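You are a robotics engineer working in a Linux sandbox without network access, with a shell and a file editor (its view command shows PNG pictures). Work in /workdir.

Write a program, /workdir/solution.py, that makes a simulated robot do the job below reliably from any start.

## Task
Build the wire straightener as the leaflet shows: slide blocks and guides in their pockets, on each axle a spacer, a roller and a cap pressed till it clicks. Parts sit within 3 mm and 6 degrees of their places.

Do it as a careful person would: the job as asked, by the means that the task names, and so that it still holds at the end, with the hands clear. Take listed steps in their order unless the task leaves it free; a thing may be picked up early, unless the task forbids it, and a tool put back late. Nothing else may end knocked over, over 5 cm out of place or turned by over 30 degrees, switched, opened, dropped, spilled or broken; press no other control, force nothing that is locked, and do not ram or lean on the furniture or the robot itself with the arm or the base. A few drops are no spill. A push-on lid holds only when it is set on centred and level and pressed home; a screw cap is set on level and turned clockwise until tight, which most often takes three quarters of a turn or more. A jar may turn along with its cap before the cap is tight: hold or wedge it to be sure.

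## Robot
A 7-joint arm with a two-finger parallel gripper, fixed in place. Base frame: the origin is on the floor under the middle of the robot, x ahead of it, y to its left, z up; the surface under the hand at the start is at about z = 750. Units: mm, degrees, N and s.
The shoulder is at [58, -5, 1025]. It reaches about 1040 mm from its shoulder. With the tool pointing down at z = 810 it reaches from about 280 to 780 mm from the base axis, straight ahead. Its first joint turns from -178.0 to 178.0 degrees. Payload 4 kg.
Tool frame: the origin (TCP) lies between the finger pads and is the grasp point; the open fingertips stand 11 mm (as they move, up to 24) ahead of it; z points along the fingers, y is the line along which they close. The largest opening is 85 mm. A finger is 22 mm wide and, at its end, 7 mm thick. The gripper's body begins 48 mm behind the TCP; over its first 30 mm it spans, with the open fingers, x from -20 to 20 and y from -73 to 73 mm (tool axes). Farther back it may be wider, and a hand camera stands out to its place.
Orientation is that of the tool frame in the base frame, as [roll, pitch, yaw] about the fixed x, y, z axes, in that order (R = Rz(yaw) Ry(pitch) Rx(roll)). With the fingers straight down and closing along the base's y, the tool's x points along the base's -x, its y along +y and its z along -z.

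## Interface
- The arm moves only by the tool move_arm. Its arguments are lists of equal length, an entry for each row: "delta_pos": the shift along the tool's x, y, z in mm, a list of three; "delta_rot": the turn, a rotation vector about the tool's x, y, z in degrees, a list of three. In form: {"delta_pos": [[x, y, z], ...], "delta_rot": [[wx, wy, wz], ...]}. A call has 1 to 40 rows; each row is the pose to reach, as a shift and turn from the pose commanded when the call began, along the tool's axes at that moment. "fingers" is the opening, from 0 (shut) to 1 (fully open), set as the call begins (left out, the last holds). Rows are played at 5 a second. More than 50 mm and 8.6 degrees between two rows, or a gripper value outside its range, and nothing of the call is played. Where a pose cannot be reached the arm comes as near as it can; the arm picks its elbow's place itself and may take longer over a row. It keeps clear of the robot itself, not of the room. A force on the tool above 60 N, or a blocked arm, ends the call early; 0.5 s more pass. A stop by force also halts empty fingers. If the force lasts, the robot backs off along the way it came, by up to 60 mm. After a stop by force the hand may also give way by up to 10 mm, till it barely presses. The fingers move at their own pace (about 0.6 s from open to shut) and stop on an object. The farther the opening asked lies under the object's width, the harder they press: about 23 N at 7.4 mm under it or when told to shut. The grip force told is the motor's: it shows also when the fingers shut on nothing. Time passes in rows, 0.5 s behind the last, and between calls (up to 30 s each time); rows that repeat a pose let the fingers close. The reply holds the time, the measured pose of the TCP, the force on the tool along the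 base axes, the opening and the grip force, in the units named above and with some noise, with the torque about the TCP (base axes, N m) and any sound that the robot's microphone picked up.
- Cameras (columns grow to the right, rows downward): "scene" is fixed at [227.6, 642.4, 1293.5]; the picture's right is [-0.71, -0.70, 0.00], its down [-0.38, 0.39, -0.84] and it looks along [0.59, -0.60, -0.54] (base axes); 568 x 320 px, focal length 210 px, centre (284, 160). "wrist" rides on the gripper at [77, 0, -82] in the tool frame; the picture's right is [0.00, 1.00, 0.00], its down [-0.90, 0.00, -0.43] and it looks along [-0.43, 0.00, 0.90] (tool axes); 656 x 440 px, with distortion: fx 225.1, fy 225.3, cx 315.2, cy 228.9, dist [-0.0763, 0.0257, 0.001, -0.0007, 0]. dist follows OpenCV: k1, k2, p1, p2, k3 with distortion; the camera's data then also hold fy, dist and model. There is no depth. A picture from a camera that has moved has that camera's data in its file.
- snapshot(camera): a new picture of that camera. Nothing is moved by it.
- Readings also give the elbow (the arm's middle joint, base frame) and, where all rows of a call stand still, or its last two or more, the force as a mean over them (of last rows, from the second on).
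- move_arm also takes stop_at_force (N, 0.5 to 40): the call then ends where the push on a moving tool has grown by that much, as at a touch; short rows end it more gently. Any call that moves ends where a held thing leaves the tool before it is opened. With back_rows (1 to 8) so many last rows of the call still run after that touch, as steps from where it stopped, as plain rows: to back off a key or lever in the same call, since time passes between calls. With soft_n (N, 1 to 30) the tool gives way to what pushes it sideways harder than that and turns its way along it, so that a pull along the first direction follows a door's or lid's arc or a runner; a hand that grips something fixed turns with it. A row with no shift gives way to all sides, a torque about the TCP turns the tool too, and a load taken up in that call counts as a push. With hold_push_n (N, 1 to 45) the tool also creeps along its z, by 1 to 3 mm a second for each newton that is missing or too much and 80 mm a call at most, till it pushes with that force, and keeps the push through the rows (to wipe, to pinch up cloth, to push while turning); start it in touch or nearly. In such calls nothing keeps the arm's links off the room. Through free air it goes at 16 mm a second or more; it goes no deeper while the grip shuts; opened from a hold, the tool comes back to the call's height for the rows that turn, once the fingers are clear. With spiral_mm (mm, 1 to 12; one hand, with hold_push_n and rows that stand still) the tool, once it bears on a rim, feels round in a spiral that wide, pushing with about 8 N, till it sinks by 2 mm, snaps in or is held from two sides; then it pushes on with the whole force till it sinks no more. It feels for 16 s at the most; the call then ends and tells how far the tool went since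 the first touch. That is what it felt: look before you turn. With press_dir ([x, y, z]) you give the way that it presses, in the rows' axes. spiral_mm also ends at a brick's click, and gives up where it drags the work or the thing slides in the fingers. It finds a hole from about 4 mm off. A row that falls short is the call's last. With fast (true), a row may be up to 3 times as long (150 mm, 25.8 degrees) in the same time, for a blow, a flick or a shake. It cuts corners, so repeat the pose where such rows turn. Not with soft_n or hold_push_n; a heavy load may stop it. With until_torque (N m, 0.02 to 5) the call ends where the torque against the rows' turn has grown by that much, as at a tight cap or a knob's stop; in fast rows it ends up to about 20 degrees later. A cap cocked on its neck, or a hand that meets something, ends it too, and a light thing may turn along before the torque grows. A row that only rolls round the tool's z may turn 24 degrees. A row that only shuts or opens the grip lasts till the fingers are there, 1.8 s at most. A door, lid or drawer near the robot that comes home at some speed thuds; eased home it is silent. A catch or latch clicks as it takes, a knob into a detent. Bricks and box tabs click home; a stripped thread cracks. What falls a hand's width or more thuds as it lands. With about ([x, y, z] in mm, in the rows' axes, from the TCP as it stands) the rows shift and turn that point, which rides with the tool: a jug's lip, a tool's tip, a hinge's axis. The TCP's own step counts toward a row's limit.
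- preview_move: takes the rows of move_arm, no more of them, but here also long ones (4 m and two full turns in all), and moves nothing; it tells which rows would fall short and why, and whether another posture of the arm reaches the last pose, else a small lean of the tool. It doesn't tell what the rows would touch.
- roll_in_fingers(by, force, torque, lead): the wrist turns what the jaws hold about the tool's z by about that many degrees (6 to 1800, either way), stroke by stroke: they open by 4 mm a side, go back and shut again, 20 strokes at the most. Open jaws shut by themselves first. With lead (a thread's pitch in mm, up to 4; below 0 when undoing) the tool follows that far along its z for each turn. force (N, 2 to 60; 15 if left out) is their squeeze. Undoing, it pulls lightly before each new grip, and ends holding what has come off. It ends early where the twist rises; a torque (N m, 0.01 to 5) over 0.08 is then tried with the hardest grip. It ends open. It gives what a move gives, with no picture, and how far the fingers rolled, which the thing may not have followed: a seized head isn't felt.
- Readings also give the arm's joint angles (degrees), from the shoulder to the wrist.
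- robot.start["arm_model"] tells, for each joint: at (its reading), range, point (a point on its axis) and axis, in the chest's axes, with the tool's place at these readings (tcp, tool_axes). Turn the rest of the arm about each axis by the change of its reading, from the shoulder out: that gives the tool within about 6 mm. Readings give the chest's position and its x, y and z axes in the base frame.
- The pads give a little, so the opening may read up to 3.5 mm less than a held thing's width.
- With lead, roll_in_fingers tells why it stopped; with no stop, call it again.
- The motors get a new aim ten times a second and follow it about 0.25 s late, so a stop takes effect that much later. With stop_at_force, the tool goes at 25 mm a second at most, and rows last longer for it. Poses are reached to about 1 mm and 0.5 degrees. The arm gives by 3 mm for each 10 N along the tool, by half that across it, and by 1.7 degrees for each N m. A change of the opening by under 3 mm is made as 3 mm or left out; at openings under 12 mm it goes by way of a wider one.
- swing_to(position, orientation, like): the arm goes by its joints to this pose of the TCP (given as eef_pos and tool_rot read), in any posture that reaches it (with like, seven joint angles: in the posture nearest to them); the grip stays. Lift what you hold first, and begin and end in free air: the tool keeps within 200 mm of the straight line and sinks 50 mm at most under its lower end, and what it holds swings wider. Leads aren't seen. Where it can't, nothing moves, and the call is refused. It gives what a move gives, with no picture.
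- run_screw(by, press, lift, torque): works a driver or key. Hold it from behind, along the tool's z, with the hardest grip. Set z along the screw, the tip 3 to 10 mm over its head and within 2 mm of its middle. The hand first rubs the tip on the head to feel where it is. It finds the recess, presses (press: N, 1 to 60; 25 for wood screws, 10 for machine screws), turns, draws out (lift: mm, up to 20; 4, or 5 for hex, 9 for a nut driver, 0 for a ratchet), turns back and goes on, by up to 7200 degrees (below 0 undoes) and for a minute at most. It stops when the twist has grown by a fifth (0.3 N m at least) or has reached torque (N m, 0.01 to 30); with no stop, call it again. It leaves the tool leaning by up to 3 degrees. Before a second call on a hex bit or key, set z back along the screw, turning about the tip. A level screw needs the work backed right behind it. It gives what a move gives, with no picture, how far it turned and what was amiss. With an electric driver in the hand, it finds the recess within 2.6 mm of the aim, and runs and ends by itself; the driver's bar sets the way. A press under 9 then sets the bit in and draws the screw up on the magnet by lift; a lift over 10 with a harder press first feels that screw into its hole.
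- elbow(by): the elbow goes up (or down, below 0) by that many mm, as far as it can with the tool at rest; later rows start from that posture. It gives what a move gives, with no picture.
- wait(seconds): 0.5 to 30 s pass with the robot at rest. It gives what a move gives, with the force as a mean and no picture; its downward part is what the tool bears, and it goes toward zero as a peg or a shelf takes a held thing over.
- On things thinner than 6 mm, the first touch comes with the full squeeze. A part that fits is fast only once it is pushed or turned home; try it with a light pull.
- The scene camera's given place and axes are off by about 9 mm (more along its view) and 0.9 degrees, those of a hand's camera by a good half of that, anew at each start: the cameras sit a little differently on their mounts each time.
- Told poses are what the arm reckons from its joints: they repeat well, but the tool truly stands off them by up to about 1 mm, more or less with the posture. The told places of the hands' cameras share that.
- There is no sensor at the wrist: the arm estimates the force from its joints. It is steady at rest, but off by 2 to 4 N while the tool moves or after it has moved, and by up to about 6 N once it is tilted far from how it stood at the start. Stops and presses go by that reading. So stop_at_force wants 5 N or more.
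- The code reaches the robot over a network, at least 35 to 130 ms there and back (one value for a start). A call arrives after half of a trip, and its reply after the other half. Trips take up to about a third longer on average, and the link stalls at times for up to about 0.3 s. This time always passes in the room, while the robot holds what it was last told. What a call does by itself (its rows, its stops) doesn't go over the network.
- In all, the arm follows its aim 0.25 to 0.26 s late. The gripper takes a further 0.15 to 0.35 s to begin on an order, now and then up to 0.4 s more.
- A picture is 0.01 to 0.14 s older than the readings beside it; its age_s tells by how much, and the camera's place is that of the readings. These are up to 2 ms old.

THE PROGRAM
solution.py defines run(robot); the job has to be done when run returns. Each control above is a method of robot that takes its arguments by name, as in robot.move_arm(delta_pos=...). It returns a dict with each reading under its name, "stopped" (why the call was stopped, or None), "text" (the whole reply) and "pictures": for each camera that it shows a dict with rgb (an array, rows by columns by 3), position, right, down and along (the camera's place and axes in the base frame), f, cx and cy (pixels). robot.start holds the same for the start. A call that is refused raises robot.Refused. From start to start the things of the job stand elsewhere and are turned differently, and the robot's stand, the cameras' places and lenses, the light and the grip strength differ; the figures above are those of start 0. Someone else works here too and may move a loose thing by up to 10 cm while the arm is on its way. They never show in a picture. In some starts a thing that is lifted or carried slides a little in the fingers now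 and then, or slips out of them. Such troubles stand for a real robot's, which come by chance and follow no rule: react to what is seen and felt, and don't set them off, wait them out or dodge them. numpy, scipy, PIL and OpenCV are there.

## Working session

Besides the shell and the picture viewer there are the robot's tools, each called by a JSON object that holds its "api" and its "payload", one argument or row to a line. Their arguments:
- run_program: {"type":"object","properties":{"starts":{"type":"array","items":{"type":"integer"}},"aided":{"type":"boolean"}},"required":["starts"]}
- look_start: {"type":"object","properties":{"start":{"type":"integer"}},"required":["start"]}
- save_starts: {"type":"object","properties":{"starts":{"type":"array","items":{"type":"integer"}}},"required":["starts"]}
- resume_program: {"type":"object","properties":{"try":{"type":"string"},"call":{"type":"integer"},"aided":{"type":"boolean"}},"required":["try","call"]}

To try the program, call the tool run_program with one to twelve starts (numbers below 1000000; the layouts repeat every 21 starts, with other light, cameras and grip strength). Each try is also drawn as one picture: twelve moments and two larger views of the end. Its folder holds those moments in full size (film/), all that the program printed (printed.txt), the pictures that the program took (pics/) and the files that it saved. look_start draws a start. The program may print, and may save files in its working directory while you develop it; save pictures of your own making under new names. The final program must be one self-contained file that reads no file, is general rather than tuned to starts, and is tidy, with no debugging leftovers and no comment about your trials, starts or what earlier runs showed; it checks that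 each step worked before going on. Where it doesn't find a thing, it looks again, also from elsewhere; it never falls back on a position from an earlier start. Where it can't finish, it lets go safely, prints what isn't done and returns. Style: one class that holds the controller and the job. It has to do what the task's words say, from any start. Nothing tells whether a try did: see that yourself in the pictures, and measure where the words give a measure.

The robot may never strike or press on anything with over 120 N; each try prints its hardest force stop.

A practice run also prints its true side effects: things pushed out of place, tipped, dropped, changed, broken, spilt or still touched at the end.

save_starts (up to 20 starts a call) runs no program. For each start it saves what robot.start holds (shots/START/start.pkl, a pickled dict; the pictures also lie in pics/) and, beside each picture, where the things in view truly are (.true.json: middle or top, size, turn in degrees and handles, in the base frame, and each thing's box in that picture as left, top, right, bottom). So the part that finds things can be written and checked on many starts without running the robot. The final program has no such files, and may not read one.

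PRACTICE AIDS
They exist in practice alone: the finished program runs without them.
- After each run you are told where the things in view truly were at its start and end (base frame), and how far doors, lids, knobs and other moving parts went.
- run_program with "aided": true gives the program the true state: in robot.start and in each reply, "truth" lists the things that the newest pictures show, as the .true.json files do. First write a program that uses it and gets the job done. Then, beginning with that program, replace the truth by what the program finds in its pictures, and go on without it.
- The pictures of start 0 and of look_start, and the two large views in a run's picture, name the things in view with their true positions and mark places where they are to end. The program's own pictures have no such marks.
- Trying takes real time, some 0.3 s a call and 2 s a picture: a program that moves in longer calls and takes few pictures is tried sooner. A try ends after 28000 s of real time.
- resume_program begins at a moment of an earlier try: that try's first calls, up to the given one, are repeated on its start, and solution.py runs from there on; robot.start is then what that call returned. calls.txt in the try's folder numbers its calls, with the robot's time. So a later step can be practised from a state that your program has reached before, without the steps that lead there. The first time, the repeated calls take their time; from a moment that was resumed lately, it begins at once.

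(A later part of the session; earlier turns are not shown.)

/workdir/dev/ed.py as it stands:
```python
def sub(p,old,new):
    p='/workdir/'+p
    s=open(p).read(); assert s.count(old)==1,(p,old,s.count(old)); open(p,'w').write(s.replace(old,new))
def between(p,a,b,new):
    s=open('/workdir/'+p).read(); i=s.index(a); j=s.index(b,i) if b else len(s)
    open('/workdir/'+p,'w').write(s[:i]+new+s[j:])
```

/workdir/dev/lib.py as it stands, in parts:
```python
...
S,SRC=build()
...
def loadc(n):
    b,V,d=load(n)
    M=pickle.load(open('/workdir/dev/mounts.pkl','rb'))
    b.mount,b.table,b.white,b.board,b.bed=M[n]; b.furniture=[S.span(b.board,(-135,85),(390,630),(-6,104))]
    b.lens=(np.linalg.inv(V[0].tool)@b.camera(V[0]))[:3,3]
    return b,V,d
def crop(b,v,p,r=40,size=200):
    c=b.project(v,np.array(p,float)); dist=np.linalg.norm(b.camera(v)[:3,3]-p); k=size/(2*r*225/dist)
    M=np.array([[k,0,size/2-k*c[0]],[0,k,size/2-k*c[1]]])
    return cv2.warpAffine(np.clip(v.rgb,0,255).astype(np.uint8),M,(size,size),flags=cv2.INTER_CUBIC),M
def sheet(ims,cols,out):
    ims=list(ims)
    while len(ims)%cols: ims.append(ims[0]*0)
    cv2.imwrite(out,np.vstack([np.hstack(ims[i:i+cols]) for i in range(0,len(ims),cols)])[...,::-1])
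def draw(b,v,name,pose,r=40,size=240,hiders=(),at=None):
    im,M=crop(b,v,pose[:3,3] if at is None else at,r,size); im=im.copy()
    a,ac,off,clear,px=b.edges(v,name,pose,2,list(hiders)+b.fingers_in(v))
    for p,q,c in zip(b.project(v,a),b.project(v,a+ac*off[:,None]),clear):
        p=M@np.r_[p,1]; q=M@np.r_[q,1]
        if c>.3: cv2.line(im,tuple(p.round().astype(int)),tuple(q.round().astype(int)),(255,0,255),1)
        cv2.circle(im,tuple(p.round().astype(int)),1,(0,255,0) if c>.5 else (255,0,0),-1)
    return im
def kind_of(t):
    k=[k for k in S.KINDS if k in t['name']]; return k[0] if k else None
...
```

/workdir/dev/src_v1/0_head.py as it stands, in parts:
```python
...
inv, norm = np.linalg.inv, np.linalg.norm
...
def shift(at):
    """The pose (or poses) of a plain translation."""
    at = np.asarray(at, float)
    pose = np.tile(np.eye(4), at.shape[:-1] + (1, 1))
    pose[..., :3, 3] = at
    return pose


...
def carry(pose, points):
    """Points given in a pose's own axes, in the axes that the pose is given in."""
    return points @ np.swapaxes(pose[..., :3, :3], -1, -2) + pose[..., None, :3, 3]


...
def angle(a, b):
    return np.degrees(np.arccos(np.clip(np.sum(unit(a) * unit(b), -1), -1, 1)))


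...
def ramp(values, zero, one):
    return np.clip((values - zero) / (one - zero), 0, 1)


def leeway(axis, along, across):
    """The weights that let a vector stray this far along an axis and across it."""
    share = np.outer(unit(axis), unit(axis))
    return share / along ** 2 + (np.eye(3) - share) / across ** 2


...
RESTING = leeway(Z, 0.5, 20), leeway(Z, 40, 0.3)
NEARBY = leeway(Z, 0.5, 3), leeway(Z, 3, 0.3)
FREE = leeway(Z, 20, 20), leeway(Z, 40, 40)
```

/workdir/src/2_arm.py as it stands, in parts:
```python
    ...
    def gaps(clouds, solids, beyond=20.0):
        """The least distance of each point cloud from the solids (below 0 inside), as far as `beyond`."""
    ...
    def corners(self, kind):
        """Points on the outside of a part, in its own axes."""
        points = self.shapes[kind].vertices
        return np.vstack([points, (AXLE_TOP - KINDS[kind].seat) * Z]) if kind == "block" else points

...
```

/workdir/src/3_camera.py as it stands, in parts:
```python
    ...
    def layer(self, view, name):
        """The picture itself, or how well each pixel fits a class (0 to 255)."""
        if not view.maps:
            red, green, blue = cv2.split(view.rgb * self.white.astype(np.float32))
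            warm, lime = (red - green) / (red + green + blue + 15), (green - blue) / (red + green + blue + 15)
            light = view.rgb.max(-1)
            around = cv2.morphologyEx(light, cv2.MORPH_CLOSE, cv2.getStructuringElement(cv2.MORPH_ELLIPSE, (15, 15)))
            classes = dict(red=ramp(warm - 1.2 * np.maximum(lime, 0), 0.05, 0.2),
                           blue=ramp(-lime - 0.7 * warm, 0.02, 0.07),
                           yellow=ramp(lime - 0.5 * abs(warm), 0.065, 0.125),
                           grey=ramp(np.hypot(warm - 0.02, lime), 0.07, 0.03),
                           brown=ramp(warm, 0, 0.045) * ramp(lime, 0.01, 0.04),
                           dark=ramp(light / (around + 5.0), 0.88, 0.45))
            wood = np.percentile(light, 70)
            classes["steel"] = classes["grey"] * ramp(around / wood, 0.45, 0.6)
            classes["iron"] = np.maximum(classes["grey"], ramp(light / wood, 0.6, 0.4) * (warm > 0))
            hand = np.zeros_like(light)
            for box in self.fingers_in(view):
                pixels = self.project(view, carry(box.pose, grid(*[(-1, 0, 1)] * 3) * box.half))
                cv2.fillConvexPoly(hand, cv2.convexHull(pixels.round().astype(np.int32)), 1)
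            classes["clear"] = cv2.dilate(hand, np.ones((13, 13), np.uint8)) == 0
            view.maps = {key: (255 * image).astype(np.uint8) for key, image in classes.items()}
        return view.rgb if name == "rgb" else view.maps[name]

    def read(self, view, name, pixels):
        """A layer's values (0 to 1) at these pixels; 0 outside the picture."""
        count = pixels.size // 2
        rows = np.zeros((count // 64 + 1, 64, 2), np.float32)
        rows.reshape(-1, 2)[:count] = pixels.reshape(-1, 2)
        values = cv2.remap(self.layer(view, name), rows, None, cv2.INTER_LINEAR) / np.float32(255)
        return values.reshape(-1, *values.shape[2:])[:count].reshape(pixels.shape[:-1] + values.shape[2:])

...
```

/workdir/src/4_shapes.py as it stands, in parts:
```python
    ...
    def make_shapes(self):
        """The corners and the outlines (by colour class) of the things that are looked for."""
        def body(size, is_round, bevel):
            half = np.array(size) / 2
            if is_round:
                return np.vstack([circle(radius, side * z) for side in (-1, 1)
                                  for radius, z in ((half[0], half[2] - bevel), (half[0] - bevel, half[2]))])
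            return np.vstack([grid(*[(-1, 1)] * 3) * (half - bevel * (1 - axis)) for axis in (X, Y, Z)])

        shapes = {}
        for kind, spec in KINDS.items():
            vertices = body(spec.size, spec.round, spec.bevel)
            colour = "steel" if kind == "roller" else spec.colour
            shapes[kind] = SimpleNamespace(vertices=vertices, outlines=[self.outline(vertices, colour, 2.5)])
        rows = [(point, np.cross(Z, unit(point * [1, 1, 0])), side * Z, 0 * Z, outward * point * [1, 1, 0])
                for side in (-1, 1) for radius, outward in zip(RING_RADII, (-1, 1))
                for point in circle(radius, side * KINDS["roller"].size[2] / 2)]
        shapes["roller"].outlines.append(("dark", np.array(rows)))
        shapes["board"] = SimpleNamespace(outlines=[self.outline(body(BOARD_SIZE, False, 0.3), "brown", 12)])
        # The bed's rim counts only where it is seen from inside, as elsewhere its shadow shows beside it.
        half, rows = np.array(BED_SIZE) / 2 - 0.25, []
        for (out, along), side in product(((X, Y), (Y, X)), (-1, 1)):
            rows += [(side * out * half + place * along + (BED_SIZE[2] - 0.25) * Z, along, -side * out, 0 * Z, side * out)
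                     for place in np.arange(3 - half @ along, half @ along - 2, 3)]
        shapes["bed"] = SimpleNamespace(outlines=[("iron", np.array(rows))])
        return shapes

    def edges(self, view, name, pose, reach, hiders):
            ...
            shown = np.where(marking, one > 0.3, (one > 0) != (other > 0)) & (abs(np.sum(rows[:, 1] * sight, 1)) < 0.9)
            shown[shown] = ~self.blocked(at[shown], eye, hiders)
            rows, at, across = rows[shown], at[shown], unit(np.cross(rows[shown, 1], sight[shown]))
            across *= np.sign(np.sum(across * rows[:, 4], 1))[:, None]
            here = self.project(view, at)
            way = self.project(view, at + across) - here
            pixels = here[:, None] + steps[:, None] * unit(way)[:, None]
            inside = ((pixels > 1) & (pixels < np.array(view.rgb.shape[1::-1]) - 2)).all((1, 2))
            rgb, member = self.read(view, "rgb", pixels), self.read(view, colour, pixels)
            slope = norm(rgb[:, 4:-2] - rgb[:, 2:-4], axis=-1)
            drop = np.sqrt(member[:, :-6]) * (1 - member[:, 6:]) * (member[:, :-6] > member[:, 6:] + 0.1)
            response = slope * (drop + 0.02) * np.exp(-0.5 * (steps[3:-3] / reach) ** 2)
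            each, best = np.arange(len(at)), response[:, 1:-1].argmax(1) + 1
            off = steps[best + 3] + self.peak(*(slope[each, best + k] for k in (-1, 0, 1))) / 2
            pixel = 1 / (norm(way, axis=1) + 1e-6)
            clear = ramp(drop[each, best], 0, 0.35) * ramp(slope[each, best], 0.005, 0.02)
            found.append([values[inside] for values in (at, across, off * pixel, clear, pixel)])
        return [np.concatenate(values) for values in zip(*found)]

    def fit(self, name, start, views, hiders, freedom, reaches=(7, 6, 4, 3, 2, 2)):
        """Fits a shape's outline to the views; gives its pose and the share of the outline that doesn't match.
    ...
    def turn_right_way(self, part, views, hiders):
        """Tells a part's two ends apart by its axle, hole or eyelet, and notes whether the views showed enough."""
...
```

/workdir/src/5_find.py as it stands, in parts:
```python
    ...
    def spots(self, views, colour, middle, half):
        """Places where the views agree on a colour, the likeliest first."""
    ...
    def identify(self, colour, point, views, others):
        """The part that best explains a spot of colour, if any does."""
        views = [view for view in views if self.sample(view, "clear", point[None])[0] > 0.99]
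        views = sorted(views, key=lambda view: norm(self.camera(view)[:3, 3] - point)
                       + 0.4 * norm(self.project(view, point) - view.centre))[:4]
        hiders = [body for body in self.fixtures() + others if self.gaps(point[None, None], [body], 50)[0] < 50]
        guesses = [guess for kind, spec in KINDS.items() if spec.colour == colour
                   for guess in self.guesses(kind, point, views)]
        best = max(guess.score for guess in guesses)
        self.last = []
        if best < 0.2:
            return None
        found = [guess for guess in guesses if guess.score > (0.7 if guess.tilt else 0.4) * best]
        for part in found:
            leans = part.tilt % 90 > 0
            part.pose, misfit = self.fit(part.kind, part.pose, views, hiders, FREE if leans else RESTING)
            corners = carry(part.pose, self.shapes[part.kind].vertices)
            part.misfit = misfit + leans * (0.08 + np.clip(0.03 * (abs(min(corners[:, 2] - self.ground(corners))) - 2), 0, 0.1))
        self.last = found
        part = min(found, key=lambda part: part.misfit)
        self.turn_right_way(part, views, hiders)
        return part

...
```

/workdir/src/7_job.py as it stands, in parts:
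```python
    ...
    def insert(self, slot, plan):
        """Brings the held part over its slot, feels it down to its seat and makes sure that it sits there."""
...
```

```bash
cd /workdir; export OMP_NUM_THREADS=1 OPENBLAS_NUM_THREADS=1; cat > dev/t_lean.py <<'EOF'
import sys; sys.path.insert(0,'/workdir/dev')
from lib import *
ims=[]
for n,c0 in ((6,(711,576,762)),(8,(556,420,759)),(12,(518,467,761)),(13,(667,621,760))):
    b,V,d=loadc(n)
    groups={}
    for v in V:
        if v.tag[0]=='close': groups.setdefault(v.tag,[]).append(v)
    for tag,vs in groups.items():
        c=np.array(tag[2])
        if np.linalg.norm(c-c0)>25: continue
        print(n,tag,len(vs),[ (t['centre'],t['tilt'],t.get('size')) for t in d['truth'] if kind_of(t) and np.linalg.norm(np.array(t['centre'])-c)<10], [(t['name'],t['centre'],t.get('size'),t['yaw']) for t in d['truth'] if 'carton' in t['name'] or 'box' in t['name']])
        p=b.identify('dark',c,vs[:3],[])
        print('  spots',b.spots(vs[:3],'dark',c,(50,50)))
        for q in b.last: print('   ',q.tilt,q.pose[:3,3],S.angle(q.pose[:3,2],S.Z).round(),round(q.misfit,2),round(q.score,2))
        for v in (vs+vs)[:5]:
            ims.append(draw(b,v,'roller',p.pose,r=32,size=256) if p else crop(b,v,c,32,256)[0])
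sheet(ims,5,'/tmp/s.png')
EOF
python dev/t_lean.py
```

```text
6 ('close', 'grooved steel roller', (np.float64(711.0), np.float64(576.0), np.float64(762.0))) 6 [([711.0, 576.0, 762.0], 25, [32.0, 32.0, 12.0])] [('carton of handles', [660.0, 740.0, 805.0], [240.0, 220.0, 110.0], -90.0), ('nylon stock carton', [1100.0, -110.0, 665.0], [300.0, 280.0, 200.0], 0.0)]
  spots [[716.   573.5  761.19]]
    0 [716.81 577.08 755.97] 0.0 0.72 0.22
    90 [708.66 572.94 766.6 ] 90.0 0.77 0.25
    28 [713.19 575.4  760.16] 26.0 0.57 0.18
8 ('close', 'grooved steel roller', (np.float64(553.0), np.float64(418.0), np.float64(764.0))) 2 [([553.0, 418.0, 764.0], 36, [32.0, 32.0, 12.0])] [('carton of handles', [610.0, 590.0, 805.0], [240.0, 220.0, 110.0], -90.0), ('nylon stock carton', [1050.0, -260.0, 665.0], [300.0, 280.0, 200.0], 0.0)]
  spots [[555.5  418.   760.97]]
    0 [555.59 421.62 756.07] 0.0 0.68 0.28
    28 [555.57 420.32 758.5 ] 47.0 0.65 0.41
    48 [553.61 421.6  768.85] 45.0 0.79 0.33
    70 [553.88 421.61 768.61] 47.0 0.79 0.35
12 ('close', 'grooved steel roller', (np.float64(517.0), np.float64(470.0), np.float64(763.0))) 3 [([517.0, 470.0, 763.0], 32, [32.0, 32.0, 12.0])] [('carton of handles', [610.0, 640.0, 805.0], [240.0, 220.0, 110.0], -90.0), ('nylon stock carton', [1050.0, -210.0, 665.0], [300.0, 280.0, 200.0], 0.0)]
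  spots [[519.5 467.5 762. ]]
    0 [515.21 468.45 768.81] 0.0 0.71 0.33
    90 [521.69 472.81 767.96] 90.0 0.79 0.37
    28 [516.76 467.23 763.2 ] 34.0 0.46 0.41
    48 [518.21 466.7  760.9 ] 44.0 0.57 0.38
    70 [516.9  465.78 764.82] 71.0 0.69 0.35
13 ('close', 'grooved steel roller', (np.float64(664.0), np.float64(619.0), np.float64(763.0))) 6 [([664.0, 619.0, 763.0], 34, [32.0, 32.0, 12.0])] [('carton of handles', [610.0, 790.0, 805.0], [240.0, 220.0, 110.0], -90.0), ('nylon stock carton', [1050.0, -60.0, 665.0], [300.0, 280.0, 200.0], 0.0)]
  spots [[671.5  621.5  761.01]]
    0 [668.58 615.86 756.12] 0.0 0.72 0.15
    90 [658.37 612.47 765.63] 90.0 0.79 0.17
    28 [666.89 620.82 760.09] 42.0 0.66 0.22
    70 [662.73 618.7  775.12] 85.0 0.87 0.17
```

View /tmp/s.png

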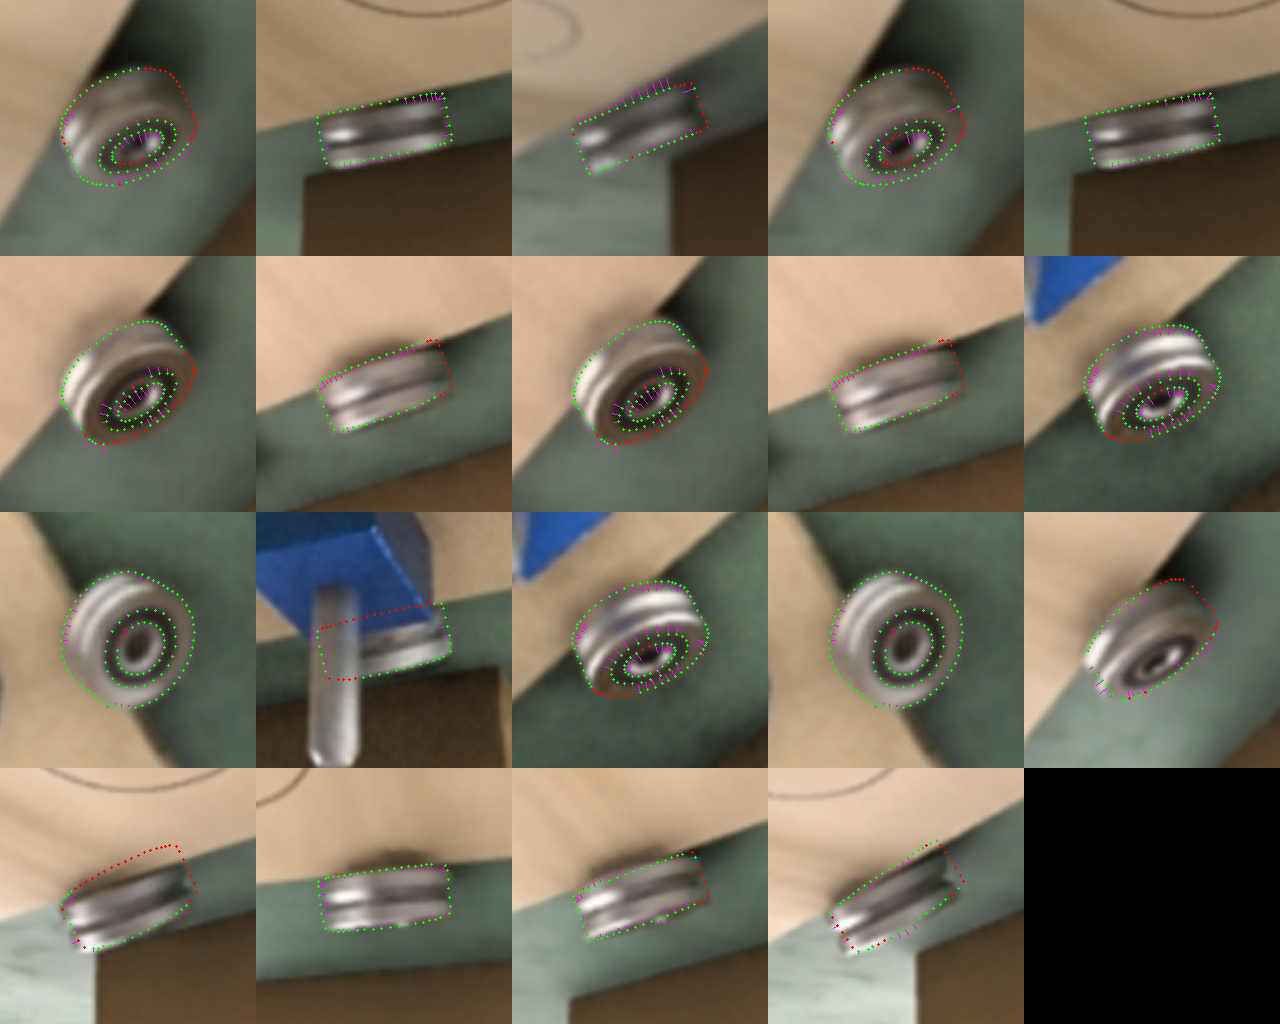

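```bash
cd /workdir; export OMP_NUM_THREADS=1 OPENBLAS_NUM_THREADS=1; cat > dev/t_lean2.py <<'EOF'
import sys; sys.path.insert(0,'/workdir/dev')
from lib import *
ims=[]
for n,c0 in ((6,(711,576,762)),(8,(556,420,759)),(12,(518,467,761)),(13,(667,621,760))):
    b,V,d=loadc(n)
    groups={}
    for v in V:
        if v.tag[0]=='close': groups.setdefault(v.tag,[]).append(v)
    for tag,vs in groups.items():
        c=np.array(tag[2])
        if np.linalg.norm(c-c0)>25: continue
        v=vs[0]; b.layer(v,'grey')
        ims.append(crop(b,v,c,40,256)[0])
        for nm in ('grey','steel','dark','brown'):
            w=SimpleNamespace(**vars(v)); w.rgb=np.repeat(v.maps[nm][...,None],3,2); ims.append(crop(b,w,c,40,256)[0])
sheet(ims,5,'/tmp/s.png')
EOF
python dev/t_lean2.py; diff <(sed -n '/def layer/,/def read/p' dev/src_v1/3_camera.py) <(sed -n '/def layer/,/def read/p' src/3_camera.py)
```

```text
14a15
>             classes["steel"] = classes["grey"] * ramp(around / wood, 0.45, 0.6)
```

View /tmp/s.png

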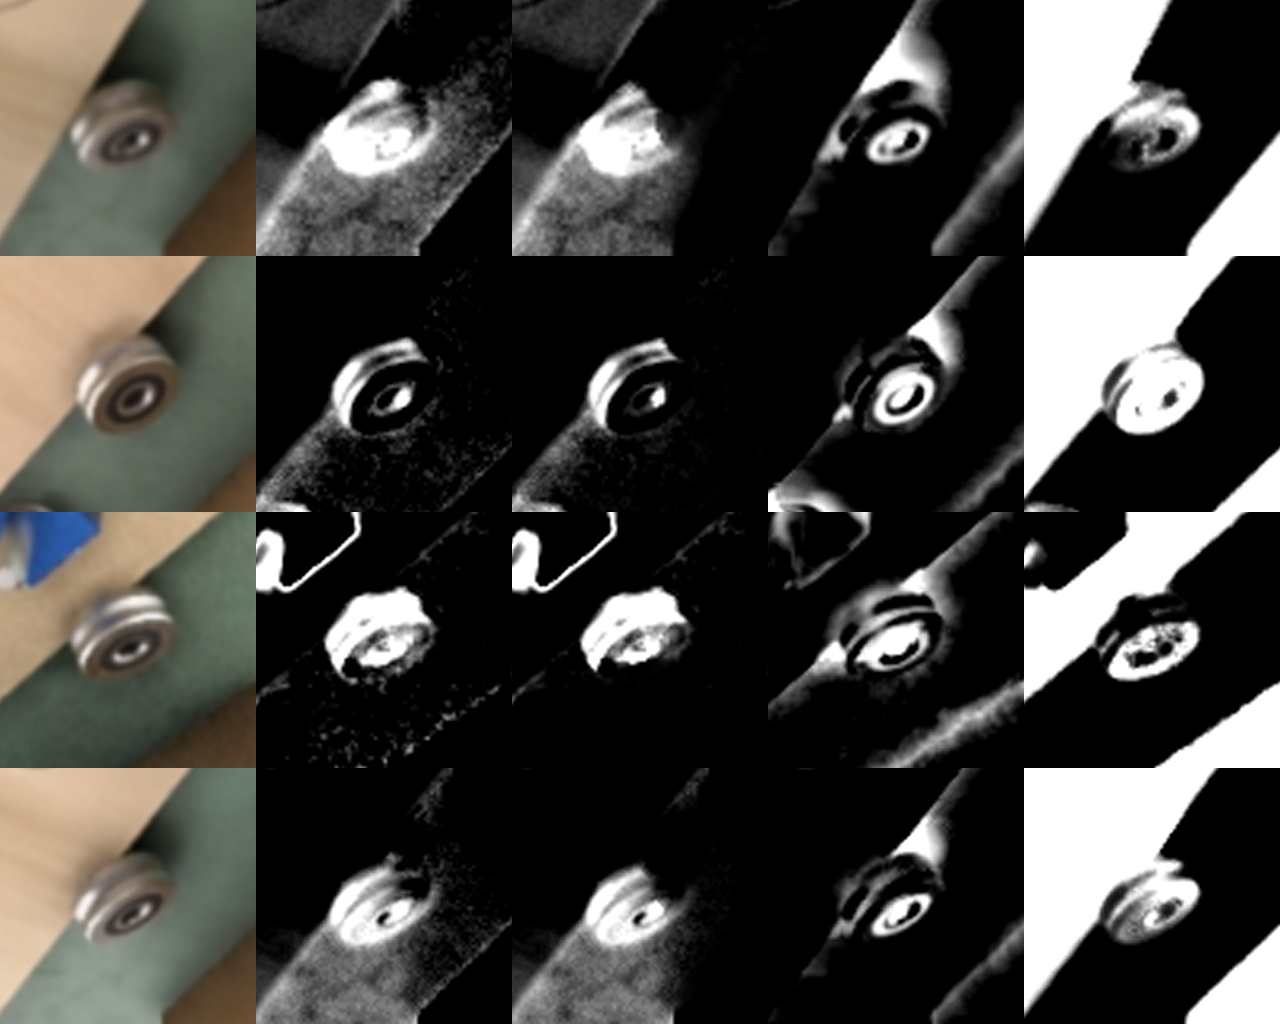

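```bash
cd /workdir; export OMP_NUM_THREADS=1 OPENBLAS_NUM_THREADS=1; python - <<'EOF'
import sys; sys.path.insert(0,'dev')
from ed import *
sub('src/3_camera.py','''            classes["iron"] =''','''            classes["mirror"] = np.dstack([classes["steel"], ramp(warm, -0.025, 0.005)])  # steel, or not the mat's green
            classes["iron"] =''')
sub('src/4_shapes.py','colour = "steel" if kind','colour = "mirror" if kind')
sub('src/4_shapes.py','''rgb, member = self.read(view, "rgb", pixels), self.read(view, colour, pixels)''','''rgb, member = self.read(view, "rgb", pixels), np.atleast_3d(self.read(view, colour, pixels))''')
sub('src/4_shapes.py','''            drop = np.sqrt(member[:, :-6]) * (1 - member[:, 6:]) * (member[:, :-6] > member[:, 6:] + 0.1)
''','''            inner, outer = member[:, :-6], member[:, 6:]
            drop = np.max(np.sqrt(inner) * (1 - outer) * (inner > outer + 0.1), -1)
''')
EOF
python dev/t_lean.py
```

```text
6 ('close', 'grooved steel roller', (np.float64(711.0), np.float64(576.0), np.float64(762.0))) 6 [([711.0, 576.0, 762.0], 25, [32.0, 32.0, 12.0])] [('carton of handles', [660.0, 740.0, 805.0], [240.0, 220.0, 110.0], -90.0), ('nylon stock carton', [1100.0, -110.0, 665.0], [300.0, 280.0, 200.0], 0.0)]
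  spots [[716.   573.5  761.19]]
    0 [716.25 576.96 755.99] 0.0 0.66 0.22
    90 [708.82 573.06 766.58] 90.0 0.71 0.25
    28 [712.92 575.17 760.24] 28.0 0.46 0.18
8 ('close', 'grooved steel roller', (np.float64(553.0), np.float64(418.0), np.float64(764.0))) 2 [([553.0, 418.0, 764.0], 36, [32.0, 32.0, 12.0])] [('carton of handles', [610.0, 590.0, 805.0], [240.0, 220.0, 110.0], -90.0), ('nylon stock carton', [1050.0, -260.0, 665.0], [300.0, 280.0, 200.0], 0.0)]
  spots [[555.5  418.   760.97]]
    0 [556.37 421.12 756.06] 0.0 0.61 0.28
    28 [555.39 420.68 759.44] 43.0 0.46 0.41
    48 [554.18 421.74 768.27] 46.0 0.76 0.33
    70 [553.86 421.7  768.4 ] 46.0 0.77 0.35
12 ('close', 'grooved steel roller', (np.float64(517.0), np.float64(470.0), np.float64(763.0))) 3 [([517.0, 470.0, 763.0], 32, [32.0, 32.0, 12.0])] [('carton of handles', [610.0, 640.0, 805.0], [240.0, 220.0, 110.0], -90.0), ('nylon stock carton', [1050.0, -210.0, 665.0], [300.0, 280.0, 200.0], 0.0)]
  spots [[519.5 467.5 762. ]]
    0 [514.54 468.52 768.85] 0.0 0.71 0.33
    90 [521.56 472.74 767.95] 90.0 0.75 0.37
    28 [516.9  467.3  763.16] 33.0 0.41 0.41
    48 [518.18 466.81 761.24] 44.0 0.54 0.38
    70 [516.92 466.15 764.6 ] 71.0 0.68 0.35
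13 ('close', 'grooved steel roller', (np.float64(664.0), np.float64(619.0), np.float64(763.0))) 6 [([664.0, 619.0, 763.0], 34, [32.0, 32.0, 12.0])] [('carton of handles', [610.0, 790.0, 805.0], [240.0, 220.0, 110.0], -90.0), ('nylon stock carton', [1050.0, -60.0, 665.0], [300.0, 280.0, 200.0], 0.0)]
  spots [[671.5  621.5  761.01]]
    0 [667.57 617.31 755.96] 0.0 0.73 0.15
    90 [661.23 611.25 765.75] 90.0 0.74 0.17
    28 [666.86 619.6  761.5 ] 39.0 0.49 0.22
    70 [662.99 618.72 773.32] 75.0 0.84 0.17
```

View /tmp/s.png

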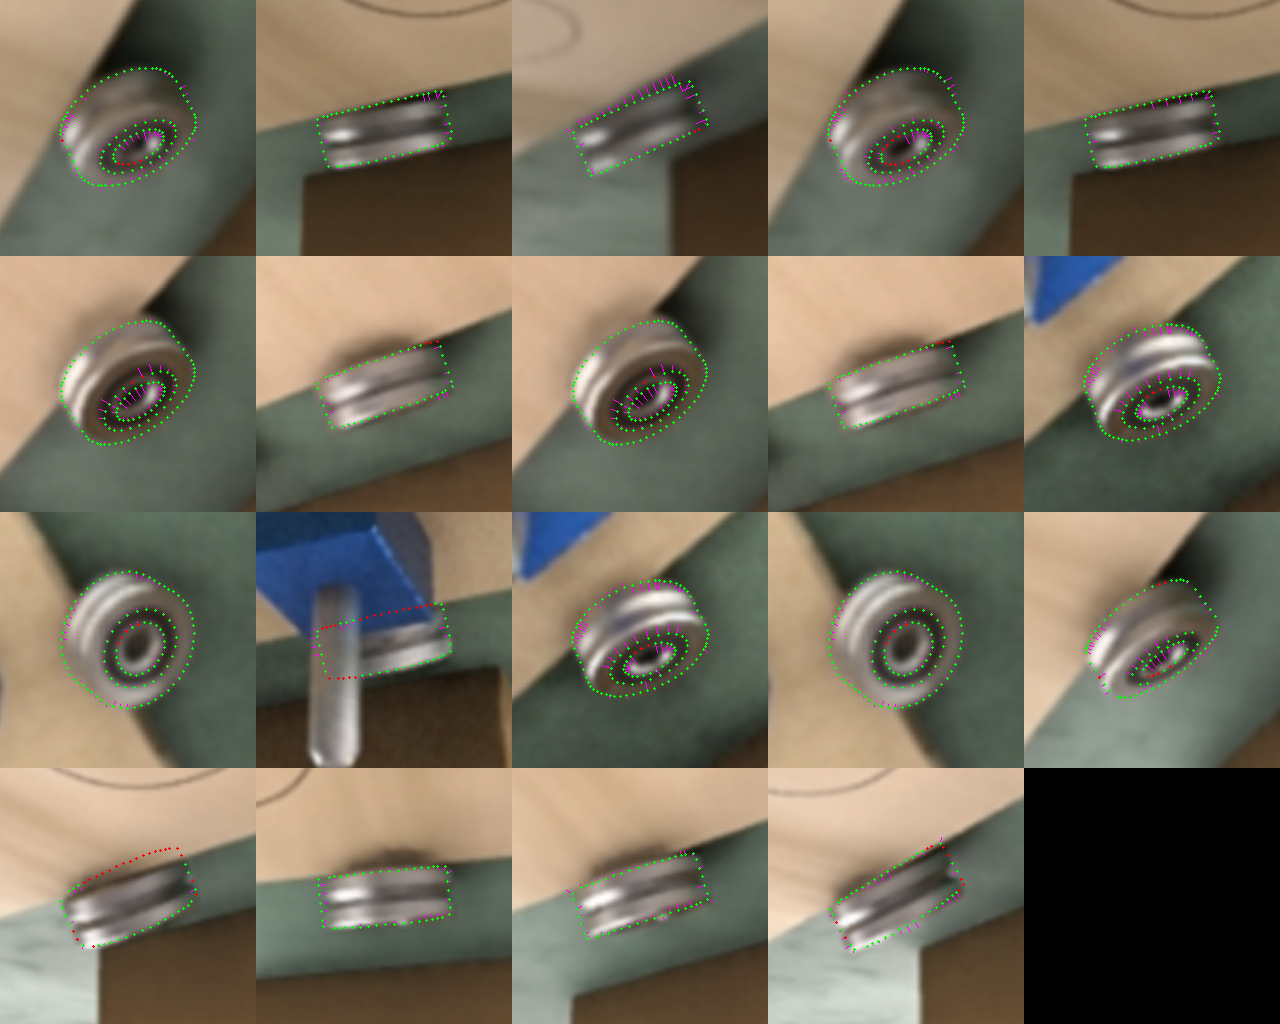

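```bash
cd /workdir; export OMP_NUM_THREADS=1 OPENBLAS_NUM_THREADS=1; python - <<'EOF'
import sys; sys.path.insert(0,'dev')
from ed import *
between('src/5_find.py','''        self.last = []
        if best < 0.2:''','''        self.turn_right_way(part, views, hiders)''','''        if best < 0.15:
            return None
        found = [guess for guess in guesses if guess.score > (0.7 if guess.tilt else 0.4) * best]
        for part in found:
            leans = part.tilt % 90 > 0
            part.pose, part.misfit = self.fit(part.kind, part.pose, views, hiders, FREE if leans else RESTING)
            if leans:
                gap = self.gaps(carry(part.pose, self.corners(part.kind))[None], hiders, 8)[0]
                part.pose, misfit = self.fit(part.kind, shift(-gap * Z) @ part.pose, views, hiders, LEANING, (4, 3, 2, 2))
                part.misfit = misfit + 0.08
        part = min(found, key=lambda part: part.misfit)
''')
sub('src/0_head.py','''FREE = leeway''','''LEANING = leeway(Z, 0.4, 20), leeway(Z, 40, 40)
FREE = leeway''')
sub('dev/t_lean.py','''        for q in b.last: print''','''        for q in [p]: print''')
EOF
python dev/t_lean.py | grep "^   "; (timeout 500 python dev/t_scan.py 1 2 3 5 6 7 8 > /tmp/a.txt 2>&1 &) ; timeout 500 python dev/t_scan.py 10 11 12 13 14 15 17 > /tmp/b.txt 2>&1; sleep 15; cat /tmp/a.txt /tmp/b.txt | grep -v "each$" | cut -c1-220
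```

```text
    28 [711.05 573.97 762.41] 23.0 0.47 0.18
    28 [553.69 418.   764.65] 37.0 0.42 0.41
    28 [516.41 467.   764.12] 33.0 0.39 0.41
    28 [665.59 617.9  764.08] 36.0 0.47 0.22
1 19 found 7.8s MISSED []
2 19 found 5.8s MISSED []
   close guide [ 591. -157.  767.] t90 e[0.1 4.4 5.7] -1 0 m0.40 f70 s0.50
3 19 found 9.8s MISSED []
5 19 found 8.3s MISSED []
6 19 found 7.8s MISSED []
   close roller [716. 577. 756.] t25 e[ 4.2  2.4 -6. ] -25 0 m0.66 f0 s0.19
   survey guide [ 691. -268.  773.] t0 e[ 0.7 -1.7  0.3] 0 -77 m0.39 f0 s0.36
   survey spacer [ 729. -258.  760.] t90 e[-0.9  1.5  0.3] -73 0 m0.40 f28 s0.48
   survey spacer [ 697. -282.  781.] t90 e[-32.8 -22.2  21. ] -37 0 m0.62 f70 s0.20
7 20 found 7.5s MISSED []
   close spacer [ 729. -259.  758.] t90 e[-0.2  0.5 -1.5] -71 0 m0.25 f28 s0.62
8 19 found 8.3s MISSED [('block', [640.0, 222.0, 786.0], 0)]
   lost blue slide block [677. 298. 786.] 3
roller 9 [[0.24, 0.4, 0.41], [0.38, 0.95, 0.98], [0.02, 0.23, 0.96], [0.0, 0.0, 0.0]]
spacer 6 [[0.13, 0.19, 0.21], [0.52, 0.92, 1.1], [0.01, 0.48, 0.94], [0.0, 0.0, 0.0]]
cap 10 [[0.06, 0.13, 0.16], [0.42, 1.0, 1.08], [0.01, 0.01, 0.02], [0.0, 0.0, 0.0]]
guide 2 [[0.14, 0.17, 0.18], [0.96, 1.43, 1.55], [0.1, 0.12, 0.13], [0.19, 0.2, 0.2]]
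block 2 [[0.18, 0.19, 0.19], [0.81, 1.0, 1.05], [0.02, 0.02, 0.02], [0.18, 0.32, 0.35]]
10 19 found 8.6s MISSED []
   survey roller [817. 395. 765.] t0 e[148.9  33.3  -2.6] 36 0 m0.41 f70 s0.26
11 20 found 7.8s MISSED []
12 19 found 9.8s MISSED []
   survey roller [791. 579. 777.] t0 e[ 77.2 103.5   9.4] 22 0 m0.59 f70 s0.17
13 20 found 7.2s MISSED []
14 19 found 6.4s MISSED []
15 19 found 7.9s MISSED []
17 19 found 6.0s MISSED []
block 5 [[0.21, 0.32, 0.37], [0.65, 1.41, 1.91], [0.05, 1.37, 2.07], [0.0, 0.52, 0.63]]
roller 12 [[0.24, 0.41, 0.48], [0.52, 1.8, 1.93], [0.05, 2.08, 2.53], [0.0, 0.0, 0.0]]
cap 7 [[0.05, 0.08, 0.09], [0.67, 0.91, 1.01], [0.01, 0.02, 0.02], [0.0, 0.0, 0.0]]
spacer 6 [[0.13, 0.17, 0.2], [0.19, 0.47, 0.56], [0.01, 0.01, 0.01], [0.0, 0.0, 0.0]]
guide 2 [[0.09, 0.1, 0.1], [0.61, 0.71, 0.73], [0.06, 0.07, 0.07], [0.03, 0.05, 0.06]]
```

```bash
cd /workdir; export OMP_NUM_THREADS=1 OPENBLAS_NUM_THREADS=1; cat > dev/t_one.py <<'EOF'
import sys; sys.path.insert(0,'/workdir/dev')
from lib import *
ims=[]
def allfits(b,colour,c,vs):
    out=[]; f=b.fit
    def fit(name,start,views,*a):
        p,m=f(name,start,views,*a); out.append((name,S.angle(start[:3,2],S.Z).round(),p[:3,3].round(1),S.angle(p[:3,2],S.Z).round(),round(m,2),len(a))); b.used=views; return p,m
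    b.fit=fit; p=b.identify(colour,c,vs,[]); b.fit=f
    for o in out: print('    ',*o)
    return p
if __name__=='__main__':
  for n,c0,colour,close in eval(sys.argv[1]):
    b,V,d=loadc(n); c=np.array(c0,float)
    vs=[v for v in V if (v.tag[0]=='close' and np.linalg.norm(np.array(v.tag[2])-c)<25)][:3] if close else [v for v in V if v.tag=='survey']
    print(n,c0,len(vs),[ (t['name'],t['centre'],t['tilt']) for t in d['truth'] if np.linalg.norm(np.array(t['centre'])-c)<60])
    p=allfits(b,colour,c,vs)
    for v in (b.used*4)[:4]: ims.append(draw(b,v,p.kind,p.pose,r=32,size=256))
  sheet(ims,4,'/tmp/s.png')
EOF
python dev/t_one.py "[(7,(729,-259,758),'yellow',1),(11,(817,395,761),'dark',0),(13,(791,579,777),'dark',0),(2,(591,-157,760),'yellow',1)]"
```

```text
7 (729, -259, 758) 3 [('yellow wire guide', [691.0, -267.0, 772.0], 0), ('brass spacer', [730.0, -260.0, 759.0], 90)]
     spacer 0.0 [ 730.1 -260.4  756.5] 0.0 0.35 2
     spacer 90.0 [ 728.7 -259.   759.5] 90.0 0.27 2
     spacer 28.0 [ 729.5 -259.3  758.2] 21.0 0.17 2
     spacer 21.0 [ 729.4 -259.1  758.5] 20.0 0.21 3
     spacer 48.0 [ 729.3 -259.5  758.1] 53.0 0.17 2
     spacer 53.0 [ 728.4 -258.1  760.4] 65.0 0.28 3
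     spacer 70.0 [ 729.  -259.8  758.8] 57.0 0.38 2
     spacer 57.0 [ 728.3 -258.7  760.6] 46.0 0.42 3
11 (817, 395, 761) 12 []
     roller 0.0 [806.4 384.5 767.2] 0.0 0.87 2
     roller 90.0 [816.  395.8 766.5] 90.0 0.84 2
     roller 70.0 [814.8 396.9 759.1] 33.0 0.85 2
     roller 33.0 [808.9 398.  765.1] 6.0 0.84 3
13 (791, 579, 777) 12 []
     roller 0.0 [798.3 578.2 767.8] 0.0 0.82 2
     roller 90.0 [785.1 577.1 777.7] 90.0 0.87 2
     roller 28.0 [791.6 582.7 769.4] 27.0 0.74 2
     roller 27.0 [796.9 587.5 774.1] 20.0 0.51 3
     roller 48.0 [779.6 578.7 782.2] 20.0 0.47 2
     roller 20.0 [796.6 580.1 774.4] 23.0 0.58 3
     roller 70.0 [781.8 577.7 776.5] 43.0 0.89 2
     roller 43.0 [790.4 580.6 776.8] 17.0 0.62 3
2 (591, -157, 760) 3 [('yellow wire guide', [592.0, -162.0, 761.0], 90), ('red axle cap', [613.0, -110.0, 768.0], 0)]
     guide 0.0 [ 580.2 -159.5  773. ] 0.0 0.74 2
     guide 90.0 [ 590.3 -156.6  769.2] 90.0 0.42 2
     guide 48.0 [ 590.9 -159.6  762.7] 89.0 0.2 2
     guide 89.0 [ 590.7 -159.3  763.5] 90.0 0.17 3
     guide 70.0 [ 591.  -158.3  764.7] 90.0 0.33 2
     guide 90.0 [ 590.6 -157.   767.5] 91.0 0.36 3
```

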